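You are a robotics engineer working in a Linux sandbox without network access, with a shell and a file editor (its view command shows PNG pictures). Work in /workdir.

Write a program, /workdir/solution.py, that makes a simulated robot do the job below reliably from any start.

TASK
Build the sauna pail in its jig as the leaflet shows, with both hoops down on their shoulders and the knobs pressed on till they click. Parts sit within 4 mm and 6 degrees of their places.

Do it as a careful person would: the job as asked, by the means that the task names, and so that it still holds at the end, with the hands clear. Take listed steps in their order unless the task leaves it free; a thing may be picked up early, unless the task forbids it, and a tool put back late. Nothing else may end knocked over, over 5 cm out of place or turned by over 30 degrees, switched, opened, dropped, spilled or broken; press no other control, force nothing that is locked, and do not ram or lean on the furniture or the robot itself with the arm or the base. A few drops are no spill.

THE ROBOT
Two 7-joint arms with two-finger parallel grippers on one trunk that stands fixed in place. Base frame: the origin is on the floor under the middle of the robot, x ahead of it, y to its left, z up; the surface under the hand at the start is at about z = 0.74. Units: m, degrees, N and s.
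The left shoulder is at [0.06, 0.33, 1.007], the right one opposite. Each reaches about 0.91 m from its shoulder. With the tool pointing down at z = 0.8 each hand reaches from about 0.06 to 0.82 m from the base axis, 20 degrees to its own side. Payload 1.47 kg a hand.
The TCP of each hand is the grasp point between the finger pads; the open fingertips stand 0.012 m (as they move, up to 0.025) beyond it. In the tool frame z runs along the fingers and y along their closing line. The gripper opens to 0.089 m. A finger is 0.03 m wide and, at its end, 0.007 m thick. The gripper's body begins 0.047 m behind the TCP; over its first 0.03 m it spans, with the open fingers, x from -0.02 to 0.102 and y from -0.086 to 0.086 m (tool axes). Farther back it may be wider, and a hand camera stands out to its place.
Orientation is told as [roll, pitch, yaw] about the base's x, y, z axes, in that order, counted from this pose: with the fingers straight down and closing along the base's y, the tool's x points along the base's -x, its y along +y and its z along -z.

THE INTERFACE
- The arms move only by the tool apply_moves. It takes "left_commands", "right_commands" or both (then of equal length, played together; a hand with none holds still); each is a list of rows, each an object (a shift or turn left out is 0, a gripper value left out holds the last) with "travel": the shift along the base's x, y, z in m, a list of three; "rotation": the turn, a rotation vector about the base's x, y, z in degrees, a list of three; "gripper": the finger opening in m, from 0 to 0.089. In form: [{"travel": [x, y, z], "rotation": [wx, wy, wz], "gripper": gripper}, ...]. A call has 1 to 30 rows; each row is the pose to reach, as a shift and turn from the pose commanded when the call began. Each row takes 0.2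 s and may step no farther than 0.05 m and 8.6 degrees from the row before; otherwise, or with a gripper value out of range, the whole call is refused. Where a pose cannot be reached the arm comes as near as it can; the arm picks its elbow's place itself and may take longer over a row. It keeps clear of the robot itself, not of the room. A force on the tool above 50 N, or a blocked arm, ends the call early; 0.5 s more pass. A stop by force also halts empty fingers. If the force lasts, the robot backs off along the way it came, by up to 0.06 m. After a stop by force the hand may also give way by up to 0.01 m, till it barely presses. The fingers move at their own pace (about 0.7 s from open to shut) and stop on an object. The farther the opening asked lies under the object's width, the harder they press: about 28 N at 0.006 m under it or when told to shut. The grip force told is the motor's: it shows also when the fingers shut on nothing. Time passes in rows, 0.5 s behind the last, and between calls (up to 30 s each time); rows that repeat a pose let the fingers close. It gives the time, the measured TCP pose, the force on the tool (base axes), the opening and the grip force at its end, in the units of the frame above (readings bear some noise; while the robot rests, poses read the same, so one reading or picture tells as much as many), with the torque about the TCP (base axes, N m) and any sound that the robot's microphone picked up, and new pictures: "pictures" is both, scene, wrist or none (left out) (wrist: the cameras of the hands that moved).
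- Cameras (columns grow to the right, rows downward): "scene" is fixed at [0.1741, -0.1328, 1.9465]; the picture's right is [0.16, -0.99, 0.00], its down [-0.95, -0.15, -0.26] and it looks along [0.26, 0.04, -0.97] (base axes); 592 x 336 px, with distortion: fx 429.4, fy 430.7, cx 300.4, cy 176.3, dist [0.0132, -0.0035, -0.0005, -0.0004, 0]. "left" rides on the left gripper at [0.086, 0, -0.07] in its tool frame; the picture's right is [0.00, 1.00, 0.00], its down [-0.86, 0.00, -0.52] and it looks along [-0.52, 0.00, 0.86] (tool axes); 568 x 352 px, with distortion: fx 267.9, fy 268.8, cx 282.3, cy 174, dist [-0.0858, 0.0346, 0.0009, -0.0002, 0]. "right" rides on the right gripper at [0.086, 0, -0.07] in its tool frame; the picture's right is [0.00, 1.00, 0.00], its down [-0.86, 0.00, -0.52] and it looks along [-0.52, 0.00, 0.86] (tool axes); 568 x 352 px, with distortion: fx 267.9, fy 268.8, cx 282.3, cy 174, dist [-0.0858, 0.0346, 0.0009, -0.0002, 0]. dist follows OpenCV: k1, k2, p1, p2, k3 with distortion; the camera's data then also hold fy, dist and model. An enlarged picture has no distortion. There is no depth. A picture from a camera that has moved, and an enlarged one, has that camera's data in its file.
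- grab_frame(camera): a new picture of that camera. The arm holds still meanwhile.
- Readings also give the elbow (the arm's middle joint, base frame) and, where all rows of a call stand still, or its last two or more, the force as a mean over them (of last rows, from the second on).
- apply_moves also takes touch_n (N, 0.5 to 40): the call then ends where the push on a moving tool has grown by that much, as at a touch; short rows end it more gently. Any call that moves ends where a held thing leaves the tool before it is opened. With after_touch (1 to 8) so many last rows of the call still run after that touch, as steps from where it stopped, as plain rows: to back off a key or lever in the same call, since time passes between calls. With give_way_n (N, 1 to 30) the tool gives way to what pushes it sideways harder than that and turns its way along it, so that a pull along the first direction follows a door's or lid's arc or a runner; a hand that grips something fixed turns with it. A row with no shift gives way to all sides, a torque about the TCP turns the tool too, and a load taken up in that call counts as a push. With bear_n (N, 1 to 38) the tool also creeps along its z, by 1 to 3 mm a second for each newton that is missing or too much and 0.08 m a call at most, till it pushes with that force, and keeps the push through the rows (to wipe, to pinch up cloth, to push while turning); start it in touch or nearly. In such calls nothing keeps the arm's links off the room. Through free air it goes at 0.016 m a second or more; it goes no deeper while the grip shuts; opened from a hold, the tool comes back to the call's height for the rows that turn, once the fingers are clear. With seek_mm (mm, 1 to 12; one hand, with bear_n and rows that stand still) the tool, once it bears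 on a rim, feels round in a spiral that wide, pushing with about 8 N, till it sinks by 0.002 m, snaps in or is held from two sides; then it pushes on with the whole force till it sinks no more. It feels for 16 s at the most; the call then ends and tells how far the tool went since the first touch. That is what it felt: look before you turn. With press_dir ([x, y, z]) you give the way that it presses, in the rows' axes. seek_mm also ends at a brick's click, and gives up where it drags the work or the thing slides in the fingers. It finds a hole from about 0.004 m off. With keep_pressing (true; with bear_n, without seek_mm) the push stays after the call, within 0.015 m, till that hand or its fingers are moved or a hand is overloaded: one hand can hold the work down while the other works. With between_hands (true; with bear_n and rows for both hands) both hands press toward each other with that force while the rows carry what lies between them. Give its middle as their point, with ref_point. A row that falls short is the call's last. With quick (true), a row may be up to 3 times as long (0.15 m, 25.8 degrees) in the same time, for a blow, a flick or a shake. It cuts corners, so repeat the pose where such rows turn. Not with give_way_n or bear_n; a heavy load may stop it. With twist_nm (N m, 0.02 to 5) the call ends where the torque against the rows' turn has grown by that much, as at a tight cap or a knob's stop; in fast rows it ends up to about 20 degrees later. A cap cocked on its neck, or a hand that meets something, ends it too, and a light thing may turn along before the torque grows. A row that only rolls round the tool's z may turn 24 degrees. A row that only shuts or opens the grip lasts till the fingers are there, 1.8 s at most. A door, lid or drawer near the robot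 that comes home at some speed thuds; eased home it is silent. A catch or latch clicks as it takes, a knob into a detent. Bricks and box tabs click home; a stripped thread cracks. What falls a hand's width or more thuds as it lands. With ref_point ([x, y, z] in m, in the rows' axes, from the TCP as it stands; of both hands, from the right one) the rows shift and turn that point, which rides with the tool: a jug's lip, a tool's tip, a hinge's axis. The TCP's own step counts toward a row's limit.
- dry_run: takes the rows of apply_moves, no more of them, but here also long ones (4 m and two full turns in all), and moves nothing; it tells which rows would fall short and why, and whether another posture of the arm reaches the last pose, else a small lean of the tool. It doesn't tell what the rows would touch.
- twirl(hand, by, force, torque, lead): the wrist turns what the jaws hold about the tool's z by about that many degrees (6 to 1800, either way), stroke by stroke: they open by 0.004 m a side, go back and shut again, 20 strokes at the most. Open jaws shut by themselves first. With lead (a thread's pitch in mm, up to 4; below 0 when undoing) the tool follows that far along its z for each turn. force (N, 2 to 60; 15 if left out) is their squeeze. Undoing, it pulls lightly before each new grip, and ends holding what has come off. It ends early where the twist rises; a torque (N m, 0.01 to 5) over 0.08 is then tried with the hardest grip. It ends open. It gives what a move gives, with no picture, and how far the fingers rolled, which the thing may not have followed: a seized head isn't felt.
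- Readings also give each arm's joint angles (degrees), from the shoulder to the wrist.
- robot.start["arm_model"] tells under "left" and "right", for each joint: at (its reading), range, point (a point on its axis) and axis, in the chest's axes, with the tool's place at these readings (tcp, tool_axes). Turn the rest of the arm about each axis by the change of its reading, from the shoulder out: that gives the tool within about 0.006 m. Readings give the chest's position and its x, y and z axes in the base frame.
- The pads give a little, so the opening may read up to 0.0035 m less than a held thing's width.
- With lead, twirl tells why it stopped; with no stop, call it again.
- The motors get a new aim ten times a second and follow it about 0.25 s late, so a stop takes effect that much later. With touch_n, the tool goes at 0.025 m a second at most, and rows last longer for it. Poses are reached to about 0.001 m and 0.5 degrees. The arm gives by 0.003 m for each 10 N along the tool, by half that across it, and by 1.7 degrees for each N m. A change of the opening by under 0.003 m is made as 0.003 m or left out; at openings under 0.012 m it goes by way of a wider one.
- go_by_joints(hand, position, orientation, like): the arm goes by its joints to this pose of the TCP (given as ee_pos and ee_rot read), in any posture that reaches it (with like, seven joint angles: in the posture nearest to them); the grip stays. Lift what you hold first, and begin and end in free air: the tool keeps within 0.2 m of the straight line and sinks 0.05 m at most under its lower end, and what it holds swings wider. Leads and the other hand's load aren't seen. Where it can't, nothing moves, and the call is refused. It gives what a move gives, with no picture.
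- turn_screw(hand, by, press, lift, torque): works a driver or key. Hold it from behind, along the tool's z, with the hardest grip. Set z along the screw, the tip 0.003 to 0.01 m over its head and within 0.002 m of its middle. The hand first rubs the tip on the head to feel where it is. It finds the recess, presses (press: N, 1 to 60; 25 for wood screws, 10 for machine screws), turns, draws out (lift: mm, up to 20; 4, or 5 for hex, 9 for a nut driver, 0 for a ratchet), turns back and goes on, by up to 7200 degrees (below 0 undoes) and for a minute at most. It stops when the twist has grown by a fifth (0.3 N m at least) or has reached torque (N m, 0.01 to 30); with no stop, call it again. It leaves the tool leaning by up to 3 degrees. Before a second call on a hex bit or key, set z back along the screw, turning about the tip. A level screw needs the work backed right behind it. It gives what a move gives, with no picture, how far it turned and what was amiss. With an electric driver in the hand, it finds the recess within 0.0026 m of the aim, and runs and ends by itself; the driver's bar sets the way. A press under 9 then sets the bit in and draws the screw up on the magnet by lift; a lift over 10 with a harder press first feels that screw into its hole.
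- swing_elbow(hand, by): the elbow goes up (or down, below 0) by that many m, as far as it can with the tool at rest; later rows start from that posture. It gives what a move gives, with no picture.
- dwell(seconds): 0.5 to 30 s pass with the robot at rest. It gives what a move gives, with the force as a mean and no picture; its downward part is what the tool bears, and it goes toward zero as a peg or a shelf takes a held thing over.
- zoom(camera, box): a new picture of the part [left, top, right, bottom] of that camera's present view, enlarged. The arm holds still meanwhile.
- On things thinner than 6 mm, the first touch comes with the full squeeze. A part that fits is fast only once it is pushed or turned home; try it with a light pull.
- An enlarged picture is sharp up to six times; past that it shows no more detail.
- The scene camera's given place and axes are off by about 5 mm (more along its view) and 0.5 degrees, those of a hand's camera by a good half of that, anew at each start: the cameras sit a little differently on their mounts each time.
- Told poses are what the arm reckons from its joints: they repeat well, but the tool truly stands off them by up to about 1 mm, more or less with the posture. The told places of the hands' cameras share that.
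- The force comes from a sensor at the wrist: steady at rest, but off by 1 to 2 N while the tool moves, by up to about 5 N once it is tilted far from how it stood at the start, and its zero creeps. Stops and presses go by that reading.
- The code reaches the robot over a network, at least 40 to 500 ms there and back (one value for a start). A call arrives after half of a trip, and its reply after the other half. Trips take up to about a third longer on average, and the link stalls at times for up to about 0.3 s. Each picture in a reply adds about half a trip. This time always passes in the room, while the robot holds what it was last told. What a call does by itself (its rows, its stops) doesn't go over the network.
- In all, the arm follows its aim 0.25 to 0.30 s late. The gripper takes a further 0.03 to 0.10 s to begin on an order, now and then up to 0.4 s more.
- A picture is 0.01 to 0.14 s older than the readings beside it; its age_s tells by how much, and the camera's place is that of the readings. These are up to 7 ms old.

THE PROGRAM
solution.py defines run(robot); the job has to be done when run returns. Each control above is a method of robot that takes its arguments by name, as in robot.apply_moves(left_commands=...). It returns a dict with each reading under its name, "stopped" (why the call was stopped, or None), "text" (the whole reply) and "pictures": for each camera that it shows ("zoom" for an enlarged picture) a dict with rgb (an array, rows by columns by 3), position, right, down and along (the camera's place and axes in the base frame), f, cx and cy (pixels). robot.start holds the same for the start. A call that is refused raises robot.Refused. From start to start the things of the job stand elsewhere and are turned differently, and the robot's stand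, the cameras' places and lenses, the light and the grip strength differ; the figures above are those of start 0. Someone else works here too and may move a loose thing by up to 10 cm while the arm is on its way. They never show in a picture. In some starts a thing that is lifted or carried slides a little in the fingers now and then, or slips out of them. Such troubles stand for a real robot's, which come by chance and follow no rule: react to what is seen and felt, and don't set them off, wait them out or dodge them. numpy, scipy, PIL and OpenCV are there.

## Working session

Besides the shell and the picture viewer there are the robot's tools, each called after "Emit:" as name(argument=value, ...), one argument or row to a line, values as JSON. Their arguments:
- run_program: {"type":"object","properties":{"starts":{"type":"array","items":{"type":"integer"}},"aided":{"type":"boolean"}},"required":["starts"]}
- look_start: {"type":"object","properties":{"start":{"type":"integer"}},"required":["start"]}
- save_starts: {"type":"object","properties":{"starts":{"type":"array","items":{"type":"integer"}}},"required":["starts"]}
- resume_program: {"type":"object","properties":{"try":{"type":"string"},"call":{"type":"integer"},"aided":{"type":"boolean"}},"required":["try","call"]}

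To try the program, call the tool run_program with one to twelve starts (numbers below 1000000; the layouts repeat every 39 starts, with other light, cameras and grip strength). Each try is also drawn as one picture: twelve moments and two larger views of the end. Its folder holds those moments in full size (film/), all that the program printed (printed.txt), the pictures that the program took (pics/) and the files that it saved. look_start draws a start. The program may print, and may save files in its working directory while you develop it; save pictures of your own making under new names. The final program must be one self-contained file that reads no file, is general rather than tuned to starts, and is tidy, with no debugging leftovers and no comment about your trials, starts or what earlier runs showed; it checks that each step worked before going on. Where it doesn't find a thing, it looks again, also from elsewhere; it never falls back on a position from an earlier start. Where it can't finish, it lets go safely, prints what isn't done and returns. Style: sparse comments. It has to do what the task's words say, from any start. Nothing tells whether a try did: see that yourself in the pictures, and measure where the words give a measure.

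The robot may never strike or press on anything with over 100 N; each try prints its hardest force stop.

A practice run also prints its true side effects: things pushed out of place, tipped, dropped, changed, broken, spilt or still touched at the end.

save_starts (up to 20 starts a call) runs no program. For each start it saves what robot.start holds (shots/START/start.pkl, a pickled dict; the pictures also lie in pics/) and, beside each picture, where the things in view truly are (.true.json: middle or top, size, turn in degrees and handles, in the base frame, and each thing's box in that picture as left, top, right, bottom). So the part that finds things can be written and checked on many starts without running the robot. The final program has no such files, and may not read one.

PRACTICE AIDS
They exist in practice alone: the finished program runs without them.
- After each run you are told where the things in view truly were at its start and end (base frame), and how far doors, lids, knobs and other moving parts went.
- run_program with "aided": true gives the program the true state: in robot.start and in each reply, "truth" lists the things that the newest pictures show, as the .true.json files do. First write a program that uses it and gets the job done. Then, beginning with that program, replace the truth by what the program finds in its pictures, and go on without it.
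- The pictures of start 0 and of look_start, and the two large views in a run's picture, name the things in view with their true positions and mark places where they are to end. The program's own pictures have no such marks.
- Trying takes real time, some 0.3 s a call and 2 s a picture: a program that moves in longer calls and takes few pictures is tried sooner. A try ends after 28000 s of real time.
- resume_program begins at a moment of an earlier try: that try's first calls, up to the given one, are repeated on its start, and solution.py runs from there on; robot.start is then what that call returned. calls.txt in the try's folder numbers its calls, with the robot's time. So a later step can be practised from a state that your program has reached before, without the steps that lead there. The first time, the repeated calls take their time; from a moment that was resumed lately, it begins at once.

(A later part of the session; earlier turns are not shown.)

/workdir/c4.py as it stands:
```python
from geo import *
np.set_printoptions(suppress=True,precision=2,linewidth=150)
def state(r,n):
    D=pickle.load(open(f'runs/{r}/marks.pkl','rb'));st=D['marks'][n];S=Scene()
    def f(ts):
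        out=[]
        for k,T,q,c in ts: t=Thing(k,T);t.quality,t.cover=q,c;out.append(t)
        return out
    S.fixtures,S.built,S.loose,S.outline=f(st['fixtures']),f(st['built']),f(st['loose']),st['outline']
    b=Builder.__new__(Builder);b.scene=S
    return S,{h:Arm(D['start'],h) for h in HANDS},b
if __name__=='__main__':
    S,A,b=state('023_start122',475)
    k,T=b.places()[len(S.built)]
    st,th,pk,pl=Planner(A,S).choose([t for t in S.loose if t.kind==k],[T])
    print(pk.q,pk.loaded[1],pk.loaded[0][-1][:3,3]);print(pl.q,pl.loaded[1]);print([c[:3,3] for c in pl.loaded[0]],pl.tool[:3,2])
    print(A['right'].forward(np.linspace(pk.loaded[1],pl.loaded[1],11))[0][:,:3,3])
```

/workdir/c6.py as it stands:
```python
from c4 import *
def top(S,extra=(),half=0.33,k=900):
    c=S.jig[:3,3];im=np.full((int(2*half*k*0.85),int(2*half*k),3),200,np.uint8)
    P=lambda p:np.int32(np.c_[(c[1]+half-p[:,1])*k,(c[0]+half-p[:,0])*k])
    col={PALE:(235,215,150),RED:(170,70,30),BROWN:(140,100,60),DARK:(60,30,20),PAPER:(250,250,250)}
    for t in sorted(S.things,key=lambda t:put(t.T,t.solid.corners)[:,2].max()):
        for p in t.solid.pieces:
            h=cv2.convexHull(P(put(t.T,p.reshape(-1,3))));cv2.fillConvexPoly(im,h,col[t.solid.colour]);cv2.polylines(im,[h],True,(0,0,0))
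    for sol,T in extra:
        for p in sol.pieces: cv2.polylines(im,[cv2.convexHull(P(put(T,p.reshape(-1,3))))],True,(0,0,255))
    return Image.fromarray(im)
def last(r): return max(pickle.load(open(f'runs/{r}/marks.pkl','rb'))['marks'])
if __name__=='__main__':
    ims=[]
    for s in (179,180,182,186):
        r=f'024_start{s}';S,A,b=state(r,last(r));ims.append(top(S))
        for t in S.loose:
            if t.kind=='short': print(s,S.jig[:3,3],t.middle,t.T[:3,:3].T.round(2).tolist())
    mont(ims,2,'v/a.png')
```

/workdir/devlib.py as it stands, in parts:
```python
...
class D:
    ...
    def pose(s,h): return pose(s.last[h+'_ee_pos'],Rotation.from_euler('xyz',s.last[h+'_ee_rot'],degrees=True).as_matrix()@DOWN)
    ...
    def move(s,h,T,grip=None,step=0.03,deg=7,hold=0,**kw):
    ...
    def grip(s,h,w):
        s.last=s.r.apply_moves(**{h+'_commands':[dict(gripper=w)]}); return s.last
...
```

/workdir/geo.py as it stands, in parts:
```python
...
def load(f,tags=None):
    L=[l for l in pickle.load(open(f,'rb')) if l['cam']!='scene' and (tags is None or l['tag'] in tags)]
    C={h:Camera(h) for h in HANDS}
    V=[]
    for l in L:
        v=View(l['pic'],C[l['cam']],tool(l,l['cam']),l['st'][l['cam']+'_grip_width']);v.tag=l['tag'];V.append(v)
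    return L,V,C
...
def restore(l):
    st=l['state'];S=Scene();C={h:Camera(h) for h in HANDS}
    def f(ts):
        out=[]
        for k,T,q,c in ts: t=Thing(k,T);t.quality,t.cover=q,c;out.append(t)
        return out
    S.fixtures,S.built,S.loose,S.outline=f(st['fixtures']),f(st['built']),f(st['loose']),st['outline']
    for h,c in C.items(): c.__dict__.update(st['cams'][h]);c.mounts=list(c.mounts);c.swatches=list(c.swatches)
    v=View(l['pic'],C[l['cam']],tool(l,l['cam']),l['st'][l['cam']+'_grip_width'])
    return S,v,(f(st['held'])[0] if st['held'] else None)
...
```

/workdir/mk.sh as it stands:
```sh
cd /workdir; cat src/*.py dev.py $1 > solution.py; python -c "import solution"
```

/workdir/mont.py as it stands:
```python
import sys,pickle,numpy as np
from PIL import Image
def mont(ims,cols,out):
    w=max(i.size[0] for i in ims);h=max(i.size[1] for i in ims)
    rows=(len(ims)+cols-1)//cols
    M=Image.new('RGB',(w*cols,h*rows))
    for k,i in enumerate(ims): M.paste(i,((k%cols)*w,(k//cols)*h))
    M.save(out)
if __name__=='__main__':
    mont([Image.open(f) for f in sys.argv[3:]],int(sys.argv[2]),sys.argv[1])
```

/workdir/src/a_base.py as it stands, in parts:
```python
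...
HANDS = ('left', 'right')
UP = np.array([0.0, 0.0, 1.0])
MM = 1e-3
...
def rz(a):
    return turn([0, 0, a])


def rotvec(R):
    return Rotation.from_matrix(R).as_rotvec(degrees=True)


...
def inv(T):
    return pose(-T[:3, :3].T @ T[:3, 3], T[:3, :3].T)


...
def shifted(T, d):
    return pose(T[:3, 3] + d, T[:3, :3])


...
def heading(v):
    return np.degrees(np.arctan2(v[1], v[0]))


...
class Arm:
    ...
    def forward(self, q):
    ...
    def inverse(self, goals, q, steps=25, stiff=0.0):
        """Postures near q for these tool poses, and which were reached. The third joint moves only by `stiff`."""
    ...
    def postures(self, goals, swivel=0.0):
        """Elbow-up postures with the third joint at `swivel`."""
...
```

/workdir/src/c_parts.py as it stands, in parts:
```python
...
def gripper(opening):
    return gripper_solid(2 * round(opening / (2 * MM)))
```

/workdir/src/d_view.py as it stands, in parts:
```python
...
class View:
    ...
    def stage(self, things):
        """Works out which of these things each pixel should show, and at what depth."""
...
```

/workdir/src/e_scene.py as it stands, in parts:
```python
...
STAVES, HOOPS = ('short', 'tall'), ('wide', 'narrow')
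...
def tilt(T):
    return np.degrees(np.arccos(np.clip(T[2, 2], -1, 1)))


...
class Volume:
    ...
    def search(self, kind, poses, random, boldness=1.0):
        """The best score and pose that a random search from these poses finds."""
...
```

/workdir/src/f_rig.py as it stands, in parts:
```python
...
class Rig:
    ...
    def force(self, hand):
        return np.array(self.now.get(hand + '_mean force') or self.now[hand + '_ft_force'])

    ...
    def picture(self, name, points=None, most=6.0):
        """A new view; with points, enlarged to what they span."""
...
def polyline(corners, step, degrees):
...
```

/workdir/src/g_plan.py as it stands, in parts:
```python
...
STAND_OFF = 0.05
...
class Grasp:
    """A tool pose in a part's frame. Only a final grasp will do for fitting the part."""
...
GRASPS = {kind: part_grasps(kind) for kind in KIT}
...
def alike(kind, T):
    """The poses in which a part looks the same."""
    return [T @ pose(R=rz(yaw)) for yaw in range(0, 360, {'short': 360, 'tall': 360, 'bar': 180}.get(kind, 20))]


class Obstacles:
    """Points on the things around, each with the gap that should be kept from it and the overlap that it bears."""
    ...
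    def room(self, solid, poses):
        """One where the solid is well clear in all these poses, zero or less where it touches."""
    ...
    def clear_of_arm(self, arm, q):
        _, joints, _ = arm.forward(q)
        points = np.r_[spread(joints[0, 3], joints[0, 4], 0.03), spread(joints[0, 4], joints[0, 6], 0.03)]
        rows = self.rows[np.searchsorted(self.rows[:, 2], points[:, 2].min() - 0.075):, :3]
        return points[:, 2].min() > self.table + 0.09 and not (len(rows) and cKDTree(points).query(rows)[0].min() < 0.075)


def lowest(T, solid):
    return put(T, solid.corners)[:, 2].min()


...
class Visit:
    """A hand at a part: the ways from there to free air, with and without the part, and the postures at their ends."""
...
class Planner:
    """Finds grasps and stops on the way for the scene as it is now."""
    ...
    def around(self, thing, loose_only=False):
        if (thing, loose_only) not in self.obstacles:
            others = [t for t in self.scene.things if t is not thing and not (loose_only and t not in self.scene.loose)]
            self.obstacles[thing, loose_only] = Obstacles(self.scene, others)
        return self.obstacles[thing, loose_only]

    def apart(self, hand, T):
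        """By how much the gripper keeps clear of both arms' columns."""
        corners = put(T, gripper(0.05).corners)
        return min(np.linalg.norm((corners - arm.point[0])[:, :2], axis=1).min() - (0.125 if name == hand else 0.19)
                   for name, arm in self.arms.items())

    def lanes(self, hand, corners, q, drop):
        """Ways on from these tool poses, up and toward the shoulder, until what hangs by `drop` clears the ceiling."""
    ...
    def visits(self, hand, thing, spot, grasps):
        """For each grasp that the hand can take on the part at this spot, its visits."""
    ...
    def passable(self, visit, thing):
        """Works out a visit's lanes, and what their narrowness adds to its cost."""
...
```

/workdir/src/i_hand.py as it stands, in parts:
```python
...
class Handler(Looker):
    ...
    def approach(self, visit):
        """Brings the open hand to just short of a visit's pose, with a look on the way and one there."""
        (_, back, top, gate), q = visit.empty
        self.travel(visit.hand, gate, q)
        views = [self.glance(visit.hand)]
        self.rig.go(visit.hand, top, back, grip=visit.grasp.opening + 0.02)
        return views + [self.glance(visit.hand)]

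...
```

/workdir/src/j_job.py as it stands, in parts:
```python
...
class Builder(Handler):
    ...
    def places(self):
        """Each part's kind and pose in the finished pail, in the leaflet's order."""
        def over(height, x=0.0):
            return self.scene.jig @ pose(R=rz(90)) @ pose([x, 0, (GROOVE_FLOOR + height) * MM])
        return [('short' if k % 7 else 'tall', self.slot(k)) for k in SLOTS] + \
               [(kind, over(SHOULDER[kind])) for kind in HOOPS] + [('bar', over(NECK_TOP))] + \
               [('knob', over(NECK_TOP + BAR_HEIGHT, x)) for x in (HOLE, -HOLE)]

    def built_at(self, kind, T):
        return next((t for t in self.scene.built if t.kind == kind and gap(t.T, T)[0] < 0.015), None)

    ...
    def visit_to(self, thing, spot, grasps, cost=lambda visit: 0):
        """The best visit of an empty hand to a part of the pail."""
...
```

View /workdir/v/a.png

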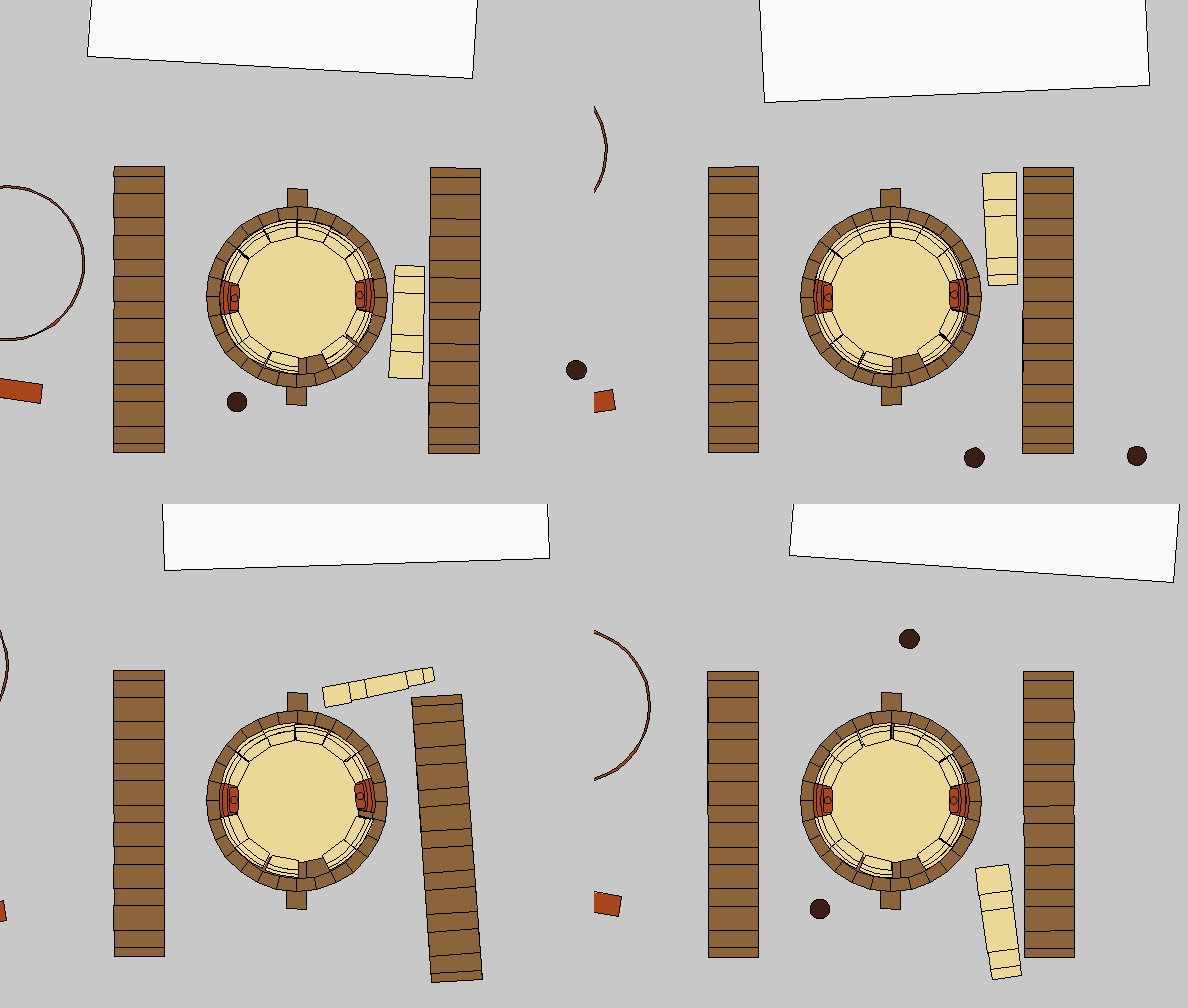

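```bash
cd /workdir && cat > c7.py <<'E'
from c6 import *
def why(S,arms,t,spot,final=False,most=40):
    P=Planner(arms,S);n=0
    for h in HANDS:
        for g in GRASPS[t.kind]:
            if final and not g.final: continue
            for T in alike(t.kind,spot)[::1 if t.kind=='bar' else 4]:
                tool=T@g.T
                if tool[2,2]>-0.42: continue
                q,ok=arms[h].postures(tool);q=q[0]
                if not ok[0] and not final: continue
                low=lowest(tool,gripper(g.width))-S.table
                rooms={o.kind+str(i):round(min(Obstacles(S,[o]).room(gripper(w),[tool]) for w in (g.opening,g.width)),2) for i,o in enumerate(S.things) if o is not t}
                v=Visit(h,g,T,q,0);p=P.passable(v,t)
                n+=1
                if n<most: print(h,'tilt',round(180-tilt(tool)),'w',round(g.width/MM),'z',round(g.T[2,3]/MM),q[[3,5,6]].round(),'low',round(low/MM,1),'apart',round(P.apart(h,tool),3),dict(sorted(((k,float(v)) for k,v in rooms.items() if v<1),key=lambda a:a[1])[:3]),p,bool(v.empty),bool(v.loaded))
if __name__=='__main__':
    r=sys.argv[1];S,A,b=state(r,int(sys.argv[2]))
    why(S,A,*[(t,t.T) for t in S.loose if t.kind in STAVES and tilt(t.T)>10][0])
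E
python c7.py 024_start182 645; grep -E "stops|placed|lower" runs/024_start182/dev.txt | cut -c1-130 | head -34
cat > x1.py <<'E'

RESUME=('024_start180',562)
def MAIN(b):
    S,rig=b.scene,b.rig
    t=[t for t in S.loose if t.kind=='short'][0]
    gs=[Grasp((13,0,55),R@[-1,0,0],s*R@[0,0,1],0) for s in (1,-1) for R in (np.eye(3),rz(15),rz(-15))]
    v=b.visit_to(t,t.T,gs);h=v.hand
    b.approach(v);rig.grip(h,0)
    rig.move(h,shifted(v.tool,-0.005*UP),step=0.004,touch_n=3)
    print(v.tool[:3,3],rig.tool(h)[:3,3],rig.force(h))
    for d in ([0.015,0.0,0],[0.015,0.015,0],[0,0.015,0]):
        print(rig.move(h,shifted(rig.tool(h),d),step=0.003,bear_n=5,press_dir=[0,0,-1]),rig.tool(h)[:3,3],rig.force(h))
    rig.move(h,shifted(rig.tool(h),0.05*UP))
    b.note('drag',rig.picture(h).stage(S.things));print(t.middle)
E
sh mk.sh x1.py
```

```text
right tilt 24 w 14 z 80 [30. 91. 81.] low 4.8 apart 0.471 {} False False False
right tilt 13 w 14 z 72 [40. 85. 88.] low 9.8 apart 0.47 {} False False False
right tilt 28 w 14 z 63 [40. 86. 99.] low 3.8 apart 0.467 {} False False False
right tilt 24 w 14 z 80 [ 30.  91. -99.] low 4.8 apart 0.471 {} False False False
right tilt 13 w 14 z 72 [ 40.  85. -92.] low 9.8 apart 0.47 {} False False False
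right tilt 28 w 14 z 63 [ 40.  86. -81.] low 3.8 apart 0.467 {} False False False
right tilt 13 w 12 z 106 [36. 87. 85.] low 9.5 apart 0.473 {'rack4': 0.24} False False False
right tilt 28 w 12 z 97 [43. 84. 97.] low 3.5 apart 0.468 {'rack4': -0.87} False False False
right tilt 13 w 12 z 106 [ 36.  87. -95.] low 9.5 apart 0.473 {'rack4': 0.24} False False False
right tilt 28 w 12 z 97 [ 43.  84. -83.] low 3.5 apart 0.468 {'rack4': -0.87} False False False
right tilt 38 w 15 z 55 [28. 94. 78.] low 1.7 apart 0.467 {} False False False
right tilt 24 w 15 z 50 [38. 87. 82.] low 5.0 apart 0.469 {} False False False
right tilt 13 w 15 z 42 [41. 84. 90.] low 10.0 apart 0.47 {} False False False
right tilt 28 w 15 z 33 [ 34.  90. 100.] low 4.0 apart 0.469 {'short11': -2.75, 'short13': -1.19} False False False
right tilt 38 w 15 z 55 [  28.   94. -102.] low 1.7 apart 0.467 {} False False False
right tilt 24 w 15 z 50 [ 38.  87. -98.] low 5.0 apart 0.469 {} False False False
right tilt 13 w 15 z 42 [ 41.  84. -90.] low 10.0 apart 0.47 {} False False False
right tilt 28 w 15 z 33 [ 34.  90. -80.] low 4.0 apart 0.469 {'short11': -2.75, 'short13': -1.19} False False False
@85  tall stops 0 left [0.655 0.092 0.839] tilt 0 tool 0 0 w 0.009000000000000001 0.0 0.0 to [ 0.579 -0.061  0.75 ]
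  lower False [-0.2 -0.6  0.3]
  lower True [-0.1 -0.7  2.9]
  placed 0.57 [-0.1  0.4 -0.2] [-0.2 -0.4 -0.3]
@115  tall stops 0 right [ 0.745 -0.247  0.839] tilt 0 tool 5 5 w 0.009000000000000001 0.0 0.0 to [ 0.579 -0.199  0.75 ]
  lower False [0.6 0.7 0.8]
  lower True [0.4 0.  4.1]
  placed 0.6 [ 0.2  0.3 -0.3] [-0.  -0.  -0.1]
@146  short stops 0 right [0.58  0.087 0.802] tilt 0 tool 10 10 w 0.0116 0.0 2.7 to [ 0.609 -0.068  0.75 ]
  lower False [ 0.2  0.3 -0.2]
  lower True [ 0.2 -0.6  3.8]
  placed 0.47 [ 0.4  0.5 -0.2] [-0.4  0.3 -0.3]
@174  short stops 0 right [ 0.395 -0.136  0.802] tilt 0 tool 20 20 w 0.0116 0.1 1.8 to [ 0.608 -0.192  0.75 ]
  lower False [ 0.4 -0.2 -0.8]
  lower True [ 0.1  0.4 23. ]
  lower True [ 0.1  1.3 22.6]
  lower True [-0.4  1.3 22.8]
  lower False [-0.1  0.8  0.3]
  lower True [ 0.1 -0.   4.7]
  placed 0.46 [-0.7 -0.5  0.3] [0.1 0.1 0.3]
@216  short stops 0 right [0.491 0.141 0.802] tilt 0 tool 2 2 w 0.0116 0.0 0.0 to [ 0.633 -0.087  0.75 ]
  lower False [ 0.4  0.2 -0.8]
  lower True [ 0.6 -0.7  3.4]
  placed 0.48 [ 0.4  0.3 -0. ] [0.2 0.1 0.1]
@246  short stops 0 right [ 0.639 -0.014  0.802] tilt 0 tool 2 2 w 0.0116 0.0 0.0 to [ 0.632 -0.173  0.75 ]
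  lower False [-0.8  0.1  0.4]
  lower True [-0.1 -1.3  3.7]
  placed 0.37 [-1.4 -0.5  0.1] [-0.3  0.5  0.3]
@275  short stops 0 right [ 0.44  -0.257  0.802] tilt 0 tool 2 2 w 0.0116 0.0 0.0 to [ 0.646 -0.115  0.75 ]
  lower False [ 0.8  0.3 -0.1]
  lower True [0.7 0.7 3.7]
  placed 0.53 [ 0.5  0.4 -0.2] [-1.2  0.3  0. ]
@305  short stops 0 right [0.386 0.082 0.802] tilt 0 tool 2 2 w 0.0116 0.0 0.0 to [ 0.646 -0.146  0.75 ]
  lower False [ 0.2 -1.1 -0.9]
```

Emit:
resume_program(
  try="024_start180",
  call=562,
)

```text
start 180: the program ran to its end; ended at 1096 s after 14 calls; force stops 0; side effects: none; picture: runs/025_start180/film.png
truly, at the start (base frame, m): tall brown stave middle [0.575, -0.378, 0.839], turned 11.0 degrees; short pale stave middle [0.635, -0.389, 0.802], turned 26.0 degrees; short pale stave middle [0.62, 0.038, 0.802], turned -111.0 degrees; short pale stave middle [0.293, -0.096, 0.802], turned 85.0 degrees; short pale stave middle [0.654, -0.24, 0.802], turned 122.0 degrees; short pale stave middle [0.309, -0.03, 0.802], turned -167.0 degrees; short pale stave middle [0.487, -0.394, 0.802], turned -83.0 degrees; tall brown stave middle [0.375, 0.044, 0.839], turned 97.0 degrees; short pale stave middle [0.544, 0.204, 0.757], turned 14.0 degrees; short pale stave middle [0.361, -0.141, 0.802], turned 39.0 degrees; short pale stave middle [0.625, -0.079, 0.802], turned 115.0 degrees; short pale stave middle [0.611, -0.152, 0.802], turned 78.0 degrees; short pale stave middle [0.373, -0.202, 0.802], turned -88.0 degrees; short pale stave middle [0.497, 0.148, 0.802], turned -119.0 degrees; wide copper hoop middle [0.643, 0.322, 0.748], turned 19.0 degrees; narrow copper hoop middle [0.39, -0.558, 0.748], turned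 -19.0 degrees
truly, at the end (base frame, m): tall brown stave middle [0.479, -0.004, 0.85], turned 90.0 degrees; short pale stave middle [0.449, -0.148, 0.813], turned -115.0 degrees; short pale stave middle [0.54, -0.126, 0.813], turned -38.0 degrees; short pale stave middle [0.421, -0.032, 0.813], turned 141.0 degrees; short pale stave middle [0.587, -0.176, 0.749], turned 8.0 degrees; short pale stave middle [0.554, -0.062, 0.813], turned 14.0 degrees; short pale stave middle [0.422, -0.128, 0.813], turned -141.0 degrees; tall brown stave middle [0.482, -0.155, 0.85], turned -89.0 degrees; short pale stave middle [0.406, -0.065, 0.813], turned 167.0 degrees; short pale stave middle [0.514, -0.147, 0.813], turned -64.0 degrees; short pale stave middle [0.539, -0.031, 0.813], turned 39.0 degrees; short pale stave middle [0.512, -0.011, 0.813], turned 65.0 degrees; short pale stave middle [0.554, -0.096, 0.813], turned -12.0 degrees; short pale stave middle [0.447, -0.011, 0.813], turned 116.0 degrees; wide copper hoop middle [0.643, 0.322, 0.748], turned 19.0 degrees; narrow copper hoop middle [0.39, -0.558, 0.748], turned -19.0 degrees
[]
[ 0.55550923 -0.20150114  0.74826537]
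clock 1095.8 cpu 2 MB 183
```

```bash
cd /workdir && cat runs/025_start180/dev.txt; sed -n '/^@305/,/^@594/p' runs/024_start182/dev.txt | cut -c1-130 | grep -v -E "pick|grip"; python - <<'E'
from c7 import *
S,A,b=state('024_start182',645)
for (k,T) in b.places():
    t=b.built_at(k,T)
    if t: print(k,((inv(T)@t.T)[:3,3]/MM).round(1),rotvec((inv(T)@t.T)[:3,:3]).round(1))
t=[t for t in S.loose if t.kind=='short'][0];P=Planner(A,S)
for g,vs in P.visits('right',t,t.T,GRASPS['short']).items():
    v=vs[0];hang=v.tool[2,3]-lowest(v.tool,gripper(g.opening))
    print([(round(P.around(t).room(gripper(g.opening),polyline(w,0.012,9)),2)) for w,q in P.lanes('right',[v.tool,v.tool@pose(-STAND_OFF*UP)],v.q,hang)],P.around(t).clear_of_arm(A['right'],v.q))
E
```

```text
[ 0.56391084 -0.20022082  0.77834985] [ 0.5647 -0.2004  0.779 ] [0.2 0.2 0.8]
None [ 0.5798 -0.1994  0.7788] [-1.3  0.7  5.3]
None [ 0.5954 -0.1859  0.7789] [-0.7 -0.8  5.2]
None [ 0.5957 -0.1718  0.7787] [ 0.2 -1.9  4.9]
[ 0.55550923 -0.20150114  0.74826537]
@305  short stops 0 right [0.386 0.082 0.802] tilt 0 tool 2 2 w 0.0116 0.0 0.0 to [ 0.646 -0.146  0.75 ]
  held 0.51 0 [-0.7  0.3  0.6] [-0.2 -0.3  0.5]
  target 0.67 [-0.1  0.9 -0. ]
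  lower False [ 0.2 -1.1 -0.9]
  lower True [-0.1 -0.8  3.6]
  placed 0.41 [-1.1  0.  -0.2] [ 0.4  0.3 -0.2]
@335  short stops 0 left [ 0.566 -0.012  0.802] tilt 0 tool 20 20 w 0.0116 0.1 1.0 to [ 0.549 -0.068  0.75 ]
  held 0.7 0 [-0.1  0.   0.4] [-0.2  0.1  0.1]
  target 0.46 [ 0.1  1.2 -0. ]
  lower False [0.3 0.  0.2]
  lower True [-0.3  0.1  3.6]
  placed 0.6 [-0.2  1.  -0.4] [-0.7 -0.1 -0.1]
@365  short stops 0 right [ 0.415 -0.191  0.803] tilt 0 tool 20 20 w 0.0116 0.1 1.0 to [ 0.549 -0.192  0.75 ]
  held 0.72 0 [-0.1  0.  -0.2] [0.3 0.5 0.1]
  target 0.51 [-0.5 -1.3 -0. ]
  lower False [ 0.1 -1.1 -0.4]
  lower True [-0.4  0.4  4.3]
  placed 0.6 [-0.8 -0.7 -0.2] [ 0.7 -0.  -0.4]
@395  short stops 0 right [ 0.719 -0.058  0.803] tilt 0 tool 5 5 w 0.0116 0.1 0.1 to [ 0.525 -0.087  0.75 ]
  held 0.49 0 [-0.6 -0.   0.4] [-0.4 -0.4 -0.4]
  target 0.52 [ 0.  -0.4 -0. ]
  lower False [-0.1 -0.6  0.4]
  lower True [-0.7 -0.3  3.8]
  placed 0.37 [-0.4 -0.3 -0.5] [ 0.3  0.3 -0. ]
@425  short stops 1 right [ 0.772 -0.131  0.802] tilt 0 tool 15 15 w 0.0339 0.1 0.1 to [0.434 0.045 0.75 ]
  held 0.54 0 [-0.8  0.2 -0. ] [-0.2 -0.1 -0.1]
  target 0.54 [ 0.1  1.2 -0. ]
  lower False [ 0.5 -0.6 -0.2]
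  lower True [-0.3  0.   5. ]
@452  short stops 0 left [0.427 0.045 0.813] tilt 0 tool 2 2 w 0.0116 0.0 0.0 to [ 0.525 -0.173  0.75 ]
  held 0.4 0 [-0.9  0.6 -0.8] [ 1.2 -1.7 -0. ]
  target 0.51 [-0.5  1.2 -0. ]
  lower False [ 0.5 -0.8 -0.1]
  lower True [-1.2 -0.  20.1]
  lower True [-0.  -0.8 21.2]
  lower True [-0.2  0.7 20.4]
  held 0.48 0 [-0.2  0.2  0.2] [-0.  -1.6 -0.4]
  target 0.5 [-0.7  1.  -0. ]
  lower False [-0.1  0.4 -1. ]
  lower True [-1.  -0.1 19.9]
  lower True [-0.2 -0.2 21. ]
  lower True [-0.1 -0.3 19.3]
  lower True [-0.3  0.6 21.4]
  held 0.5 1 [-0.6  0.1 -0.2] [-1.2  4.4 -0.6]
  target 0.5 [-0.5  1.  -0. ]
  lower False [-0.2  0.4 -0.1]
  lower True [0.2 1.  3.2]
  placed 0.44 [-0.6 -0.2  0. ] [-0.2  0.2  0.1]
@513  short stops 2 right [ 0.64  -0.362  0.748] tilt 88 tool 3 2 w 0.0356 0.0 0.0 to [0.622 0.17  0.74 ]
  lower True [ 6.5  0.9 -0. ]
@534  short stops 1 right [0.56  0.17  0.749] tilt 88 tool 46 42 w 0.0356 0.6 0.5 to [0.434 0.045 0.75 ]
  held 0.54 0 [-0.9  0.2 -0. ] [ 0.2  0.8 -0.3]
  target 0.49 [-3.4  0.9  0. ]
  lower False [ 0.2 -0.2 -0.4]
  lower True [-0.4 -0.3  8.1]
  lower True [-0.8 -0.5 10. ]
@563  short stops 0 left [0.427 0.045 0.813] tilt 0 tool 2 2 w 0.0116 0.0 0.0 to [ 0.512 -0.115  0.75 ]
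  held 0.54 0 [-1.2  0.3 -0.9] [-0.2  0.2  0.3]
  target 0.48 [-0.9  0.4 -0. ]
  lower False [-0.8 -0.5  0.6]
  lower True [-0.6  0.6  3.4]
  placed 0.49 [-1.5  0.9 -0.5] [-0.6  0.1  0.6]
@594  Looking again: no way was found to bring a short stave to the jig.
tall [ 0.3 -0.7 -0.4] [ 0.1 -0.   0.4]
tall [0.2 3.6 0.1] [-0.4  0.1  3.8]
short [ 0.8  0.1 -0.3] [0.  0.  0.5]
short [ 0.9  1.6 -0.5] [-1.3 -0.1  2. ]
short [ 1.3  0.2 -0.9] [ 0.  -0.2 -1.3]
short [ 0.4 -0.2 -0.4] [-0.9  0.1  1.2]
short [ 0.3  0.7 -0.7] [-0.2  0.2  0. ]
short [-1.2  0.5 -0.4] [-0.3  1.   1.3]
short [-0.3 -1.  -0.6] [ 0.3  0.2 -1. ]
short [-0.1 -0.4  0.2] [ 0.8  0.3 -0.8]
short [ 0.2 -1.  -1. ] [ 0.1  0.1 -0.6]
short [-0.2 -1.2 -1.1] [ 0.2  0.3 -1.3]
short [-0.6  1.6 -0.9] [-0.   0.3  0.9]
[] True
[] True
[] True
[] True
[] True
[] True
[] True
[] True
[] True
[] True
[] True
[] True
[] True
[] True
```

```bash
cd /workdir && cat > st.py <<'E'
import re,glob,sys,numpy as np
np.set_printoptions(suppress=True,precision=1,linewidth=200)
for f in sorted(glob.glob(f'runs/{sys.argv[1]}*/dev.txt')):
    H=[];miss=[];kind=None;n=0;stops=0;T=[]
    for l in open(f):
        m=re.search(r'(\w+) stops (\d)',l)
        if m: kind=m[1];stops=int(m[2]);n+=1
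        v=lambda s:np.array(s.split(),float)
        m=re.match(r'  held (\S+) (\d+) \[(.*?)\] \[(.*?)\]',l)
        if m and kind in('short','tall'): H.append((float(m[1]),*v(m[3]),*v(m[4])))
        m=re.match(r'  target (\S+) \[(.*?)\]',l)
        if m and kind in('short','tall') and not stops: T.append(v(m[2]))
        m=re.match(r'  lower True \[(.*?)\]',l)
        if m and kind in('short','tall') and v(m[1])[2]>9: miss.append(f'{n}{"r" if stops else ""}:{v(m[1])[2]-4:.0f}')
    if not H: continue
    H=np.array(H);big=[f'q{h[0]}/x{h[1]}z{h[3]}s{h[5]}' for h in H if abs(h[5])>1.2 or abs(h[3])>1.8 or abs(h[1])>1.8]
    print(f[5:-8],'slip' if 'left the tool' in open(f).read() else '','held x',np.median(H[:,1]).round(1),'tgt',np.abs(T).mean(0)[:2] if T else '',' '.join(big),'| miss',' '.join(miss))
E
python st.py '02[1-4]' | cut -c1-330
```

```text
022_start54  held x -0.6 tgt [0.3 0.4] q0.4/x-1.5z2.5s-0.1 q0.39/x0.3z-0.0s-1.6 | miss 
022_start58  held x -0.6 tgt [0.4 0.9] q0.46/x-0.3z0.0s1.5 | miss 2:17
022_start59  held x -0.2 tgt [0.4 0.6] q0.56/x-0.4z1.9s-0.3 | miss 
022_start60 slip held x -0.4 tgt [0.3 0.7] q0.56/x0.4z2.0s0.4 q0.36/x-1.5z-1.0s1.4 q0.47/x-0.7z-0.3s-1.6 q0.46/x-1.3z-0.7s2.6 | miss 5:18
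022_start61 slip held x -0.6 tgt [0.3 0.5] q0.49/x-1.5z8.9s-0.1 | miss 
022_start86  held x -0.3 tgt [0.2 0.6] q0.45/x-1.6z2.7s-0.2 q0.41/x-0.4z0.4s1.7 | miss 
022_start92  held x -0.6 tgt [0.2 0.7] q0.28/x2.0z-0.5s2.5 q0.29/x2.4z6.1s-6.7 | miss 10:19 10:20 10:19
023_start119  held x -0.6 tgt [0.2 0.6] q0.43/x0.9z-0.5s-1.8 q0.48/x-1.5z2.3s0.0 q0.5/x-0.3z-0.0s1.4 | miss 14r:17 14r:17 14r:17
023_start122 slip held x -0.3 tgt [0.7 0.9] q0.43/x-1.6z-1.3s2.0 q0.33/x1.0z-0.1s1.4 | miss 
023_start127  held x -0.4 tgt [0.4 0.5]  | miss 
023_start130  held x -0.4 tgt [0.3 0.3] q0.56/x-2.0z1.7s1.1 q0.59/x-2.4z0.9s-1.1 | miss 
023_start135  held x -0.7 tgt [0.2 0.5]  | miss 17:64
024_start156  held x -0.5 tgt [0.3 0.9] q0.58/x-2.0z0.7s0.8 | miss 12:24
024_start167  held x -0.5 tgt [0.3 0.8] q0.57/x0.5z0.6s-1.7 q0.46/x-1.0z-0.4s2.2 | miss 
024_start173 slip held x -0.5 tgt [0.5 0.5] q0.59/x-1.5z-0.0s-3.6 q0.65/x-0.5z-1.3s-1.5 q0.39/x0.2z-0.8s-8.4 q0.41/x-0.1z-0.7s-2.1 q0.57/x-0.0z-2.8s-2.6 q0.65/x-2.6z2.3s-1.2 | miss 7:89 7:27 7:26 7:27 10r:16 10r:16 10r:15 10r:16 10r:16 10r:18 10r:15
024_start179  held x -0.6 tgt [0.6 0.6]  | miss 
024_start180 slip held x -0.6 tgt [0.7 0.5]  | miss 
024_start182  held x -0.8 tgt [0.5 0.8] q0.4/x-0.9z-0.8s-1.7 q0.48/x-0.2z0.2s-1.6 q0.5/x-0.6z-0.2s4.4 | miss 4:19 4:19 4:19 13:16 13:17 13:16 13:16 13:17 13:15 13:17 15r:6
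024_start186  held x -0.7 tgt [0.3 0.4]  | miss 13r:18 13r:17 13r:19 13r:18 13r:18 13r:17 13r:17 14r:5
```

```bash
cd /workdir && cat > ov.py <<'E'
import re,glob,sys
from PIL import Image
from mont import mont
ims=[]
for a in sys.argv[2:]:
    r,tag,pat=a.split(':',2)
    ls=[l for l in open(f'runs/{r}/dev.txt') if l.startswith('  '+tag)];fs=sorted(glob.glob(f'runs/{r}/n*_{tag}.jpg'))
    for l,f in zip(ls,fs):
        if re.search(pat,l): print(f,l.strip());ims.append(Image.open(f).resize((710,440)))
mont(ims,int(sys.argv[1]),'v/a.png')
E
python ov.py 2 '024_start182:held:-1.7|-1.6 -0.4| 4.4' '022_start92:held:0.28|0.29' '024_start167:held: 2.2'
```

```text
runs/024_start182/n051_held.jpg held 0.4 0 [-0.9  0.6 -0.8] [ 1.2 -1.7 -0. ]
runs/024_start182/n053_held.jpg held 0.48 0 [-0.2  0.2  0.2] [-0.  -1.6 -0.4]
runs/024_start182/n055_held.jpg held 0.5 1 [-0.6  0.1 -0.2] [-1.2  4.4 -0.6]
runs/022_start92/n038_held.jpg held 0.28 0 [ 2.   0.2 -0.5] [0.  2.5 0.9]
runs/022_start92/n040_held.jpg held 0.29 5 [2.4 0.2 6.1] [-0.  -6.7  0.5]
runs/024_start167/n057_held.jpg held 0.46 0 [-1.   0.2 -0.4] [-0.1  2.2  0.1]
```

View /workdir/v/a.png

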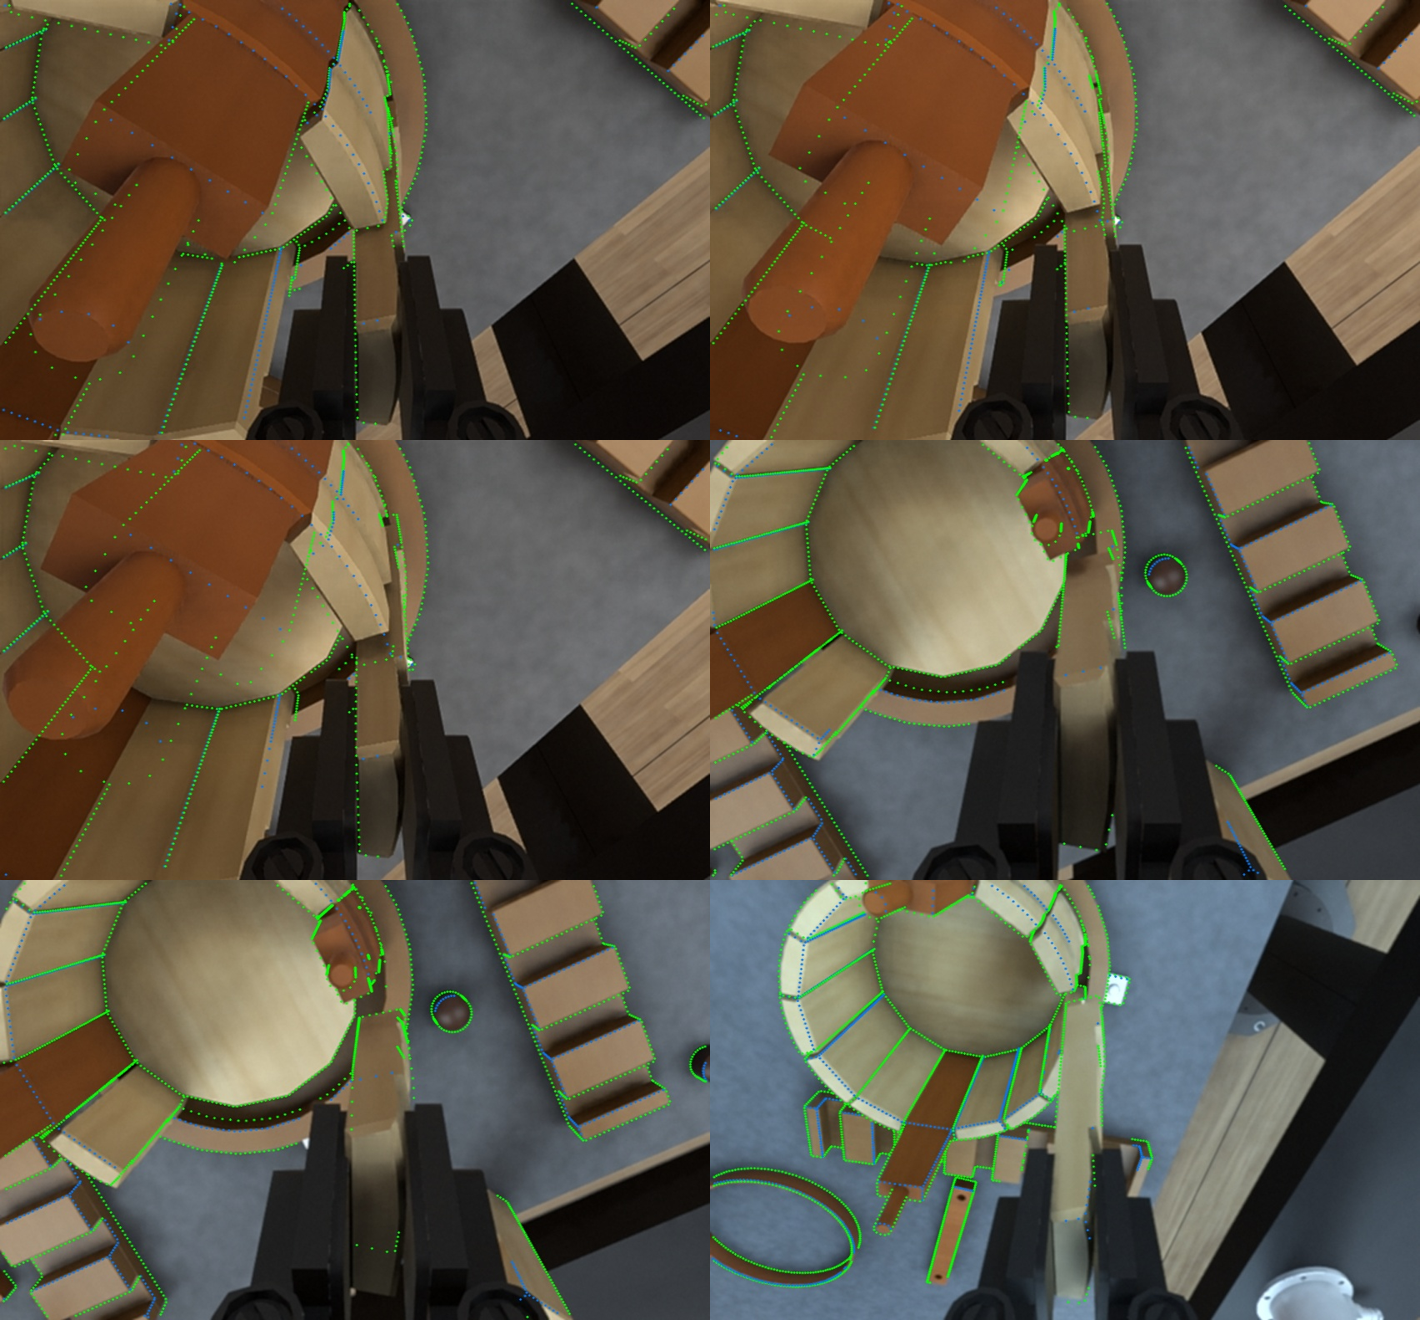

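```bash
cd /workdir && ls runs/024_start182/*.jpg | sed 's/.*\///' | tr '\n' ' '; python - <<'E'
from PIL import Image
from mont import mont
import glob
mont([Image.open(glob.glob(f'runs/024_start182/n{n:03d}_*')[0]).resize((568,352)) for n in (15,17,18,26,41,42,46,57,53)],3,'v/a.png')
E
```

```text
n001_pick.jpg n002_held.jpg n003_target.jpg n004_placed.jpg n005_pick.jpg n006_held.jpg n007_target.jpg n008_placed.jpg n009_pick.jpg n010_held.jpg n011_target.jpg n012_placed.jpg n013_pick.jpg n014_held.jpg n015_target.jpg n016_held.jpg n017_target.jpg n018_placed.jpg n019_pick.jpg n020_held.jpg n021_target.jpg n022_placed.jpg n023_pick.jpg n024_held.jpg n025_target.jpg n026_placed.jpg n027_pick.jpg n028_held.jpg n029_target.jpg n030_placed.jpg n031_pick.jpg n032_held.jpg n033_target.jpg n034_placed.jpg n035_pick.jpg n036_held.jpg n037_target.jpg n038_placed.jpg n039_pick.jpg n040_held.jpg n041_target.jpg n042_placed.jpg n043_pick.jpg n044_held.jpg n045_target.jpg n046_placed.jpg n047_pick.jpg n048_held.jpg n049_target.jpg n050_pick.jpg n051_held.jpg n052_target.jpg n053_held.jpg n054_target.jpg n055_held.jpg n056_target.jpg n057_placed.jpg n058_pick.jpg n059_pick.jpg n060_held.jpg n061_target.jpg n062_pick.jpg n063_held.jpg n064_target.jpg n065_placed.jpg 
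```

View /workdir/v/a.png

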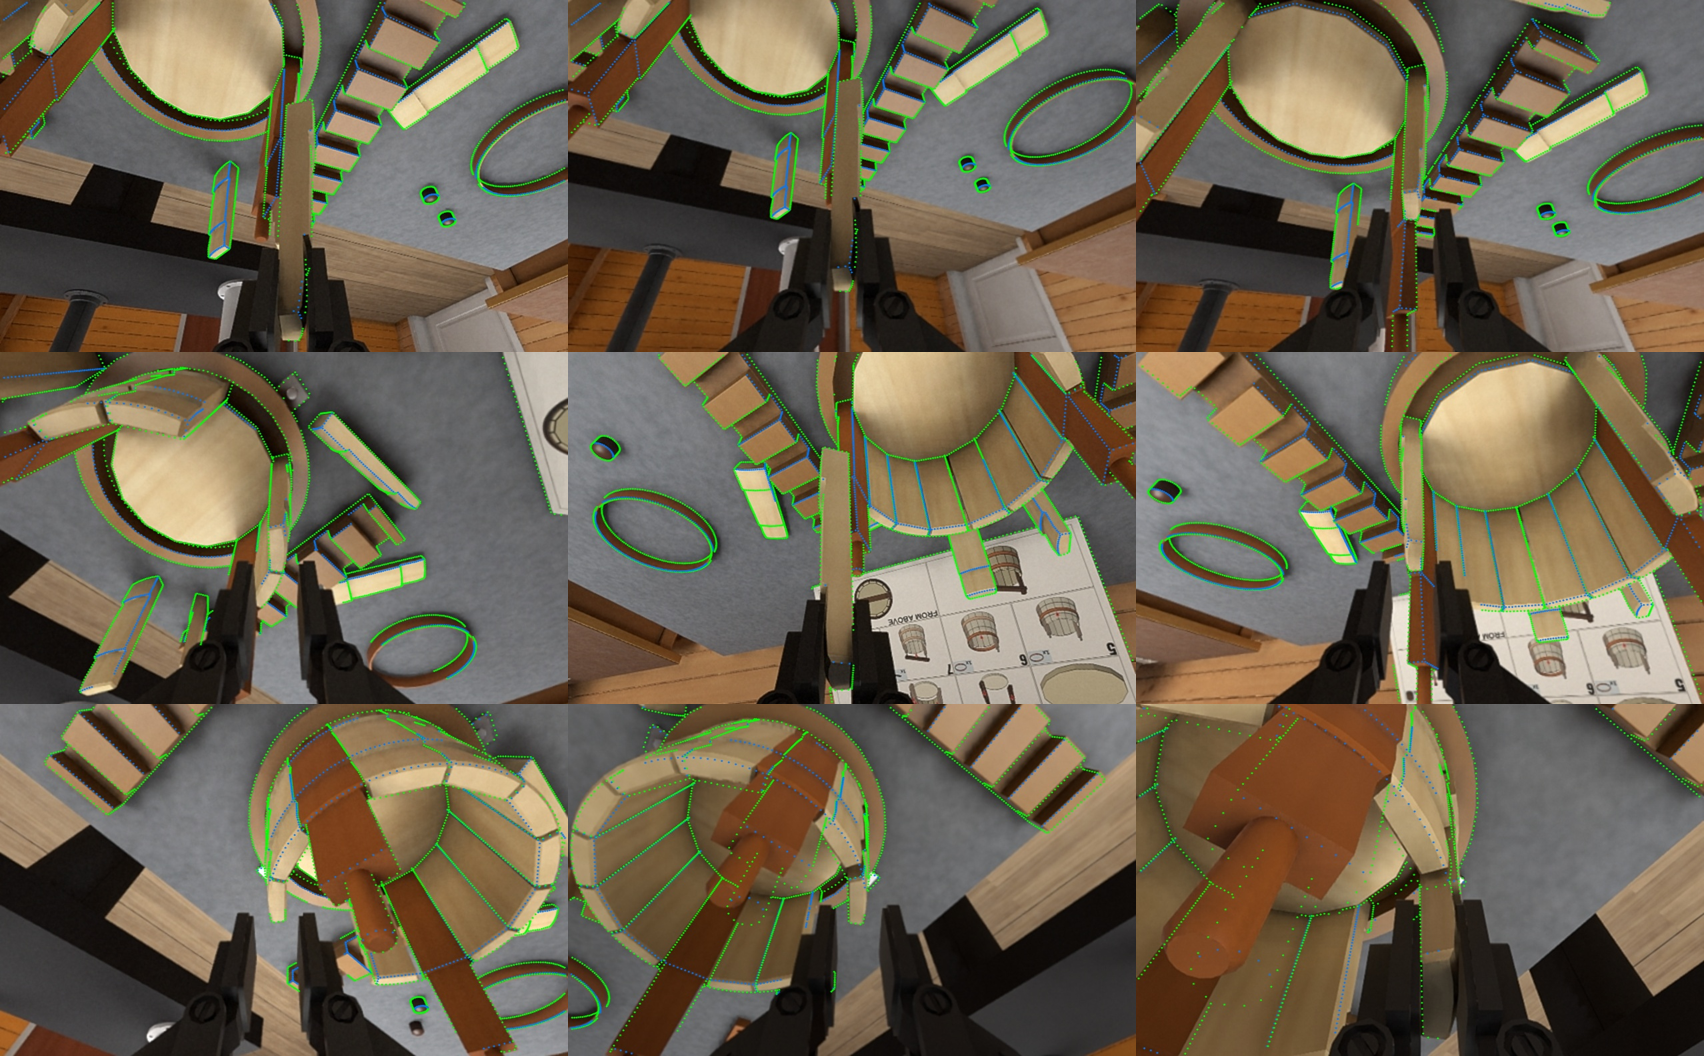

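```bash
cd /workdir && python - <<'E'
from c7 import *
np.set_printoptions(precision=4)
for r in sorted(glob.glob('runs/02[34]*/marks.pkl')):
    D=pickle.load(open(r,'rb'));out=[]
    for n,st in D['marks'].items():
        x=sorted([(round(T[1,3]*1000),round(T[0,3]*1000),round(heading(T[:,0]))) for k,T,_,_ in st['fixtures'] if k=='rack'])
        if x and (not out or np.shape(x)!=np.shape(out[-1]) or np.abs(np.subtract(x,out[-1])).max()>2): out.append(x)
    print(r[5:-10],out)
S,A,b=state('024_start182',645)
t=[t for t in S.loose if t.kind=='short'][0];P=Planner(A,S)
g,vs=list(P.visits('right',t,t.T,GRASPS['short']).items())[1];v=vs[0]
arm=A['right']
T=v.tool@pose(-STAND_OFF*UP);w=T[:3,3]-0.247*T[:3,2]-arm.point[0];print(w,np.linalg.norm(w),arm.inverse(T,v.q))
for dz in (0.05,0.08,0.1,0.12,0.14): print(dz,np.linalg.norm(w+dz*UP),arm.inverse(shifted(T,dz*UP),v.q))
print(arm.forward(v.q)[1][0]-arm.point[0])
E
```

```text
023_start119 [[(-306, 465, 0), (45, 465, 0)]]
023_start122 [[(-256, 415, 0), (95, 415, 0)]]
023_start127 [[(-255, 465, 0), (94, 465, 0)]]
023_start130 [[(-256, 565, 0), (94, 565, 0)]]
023_start135 [[(-230, 441, -4), (155, 439, 1)]]
024_start156 [[(-256, 515, 0), (95, 516, 0)]]
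024_start167 [[(-205, 515, 0), (147, 504, 1)]]
024_start173 [[(-206, 565, 0), (145, 564, 0)]]
024_start179 [[(-355, 464, 0), (-5, 466, 0)]]
024_start180 [[(-254, 465, 0), (96, 466, 0)]]
024_start182 [[(-296, 537, 4), (45, 565, 0)]]
024_start186 [[(-156, 415, 0), (195, 415, 0)]]
[0.7176 0.1113 0.0598] 0.7286664425200745 (array([[ 8.8369, 68.6721,  0.    , 31.1979, -0.1441, 92.5777, 87.9499]]), array([False]))
0.05 0.7344600849326892 (array([[ 8.8368, 58.9541,  0.    , 41.1946, -0.1423, 92.191 , 87.9513]]), array([False]))
0.08 0.7395388532741307 (array([[  8.8423,  78.4258,   0.    ,   0.5179,  -0.15  , 113.0641,  87.9028]]), array([False]))
0.1 0.7435781386403214 (array([[  8.841 ,  68.8688,   0.    ,  15.2434,  -0.1456, 108.3261,  87.9156]]), array([False]))
0.12 0.7481304572236007 (array([[  8.841 ,  64.3784,   0.    ,  20.5209,  -0.1446, 107.254 ,  87.917 ]]), array([False]))
0.14 0.7531865066418693 (array([[  8.8416,  63.272 ,   0.    ,  19.6001,  -0.1451, 109.1965,  87.9131]]), array([False]))
[[ 0.      0.      0.    ]
 [ 0.      0.      0.    ]
 [ 0.2686  0.0417  0.1094]
 [ 0.288   0.0446  0.0607]
 [ 0.6335  0.0982  0.0276]
 [ 0.6335  0.0982  0.0276]
 [ 0.6856  0.106  -0.0838]]
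```

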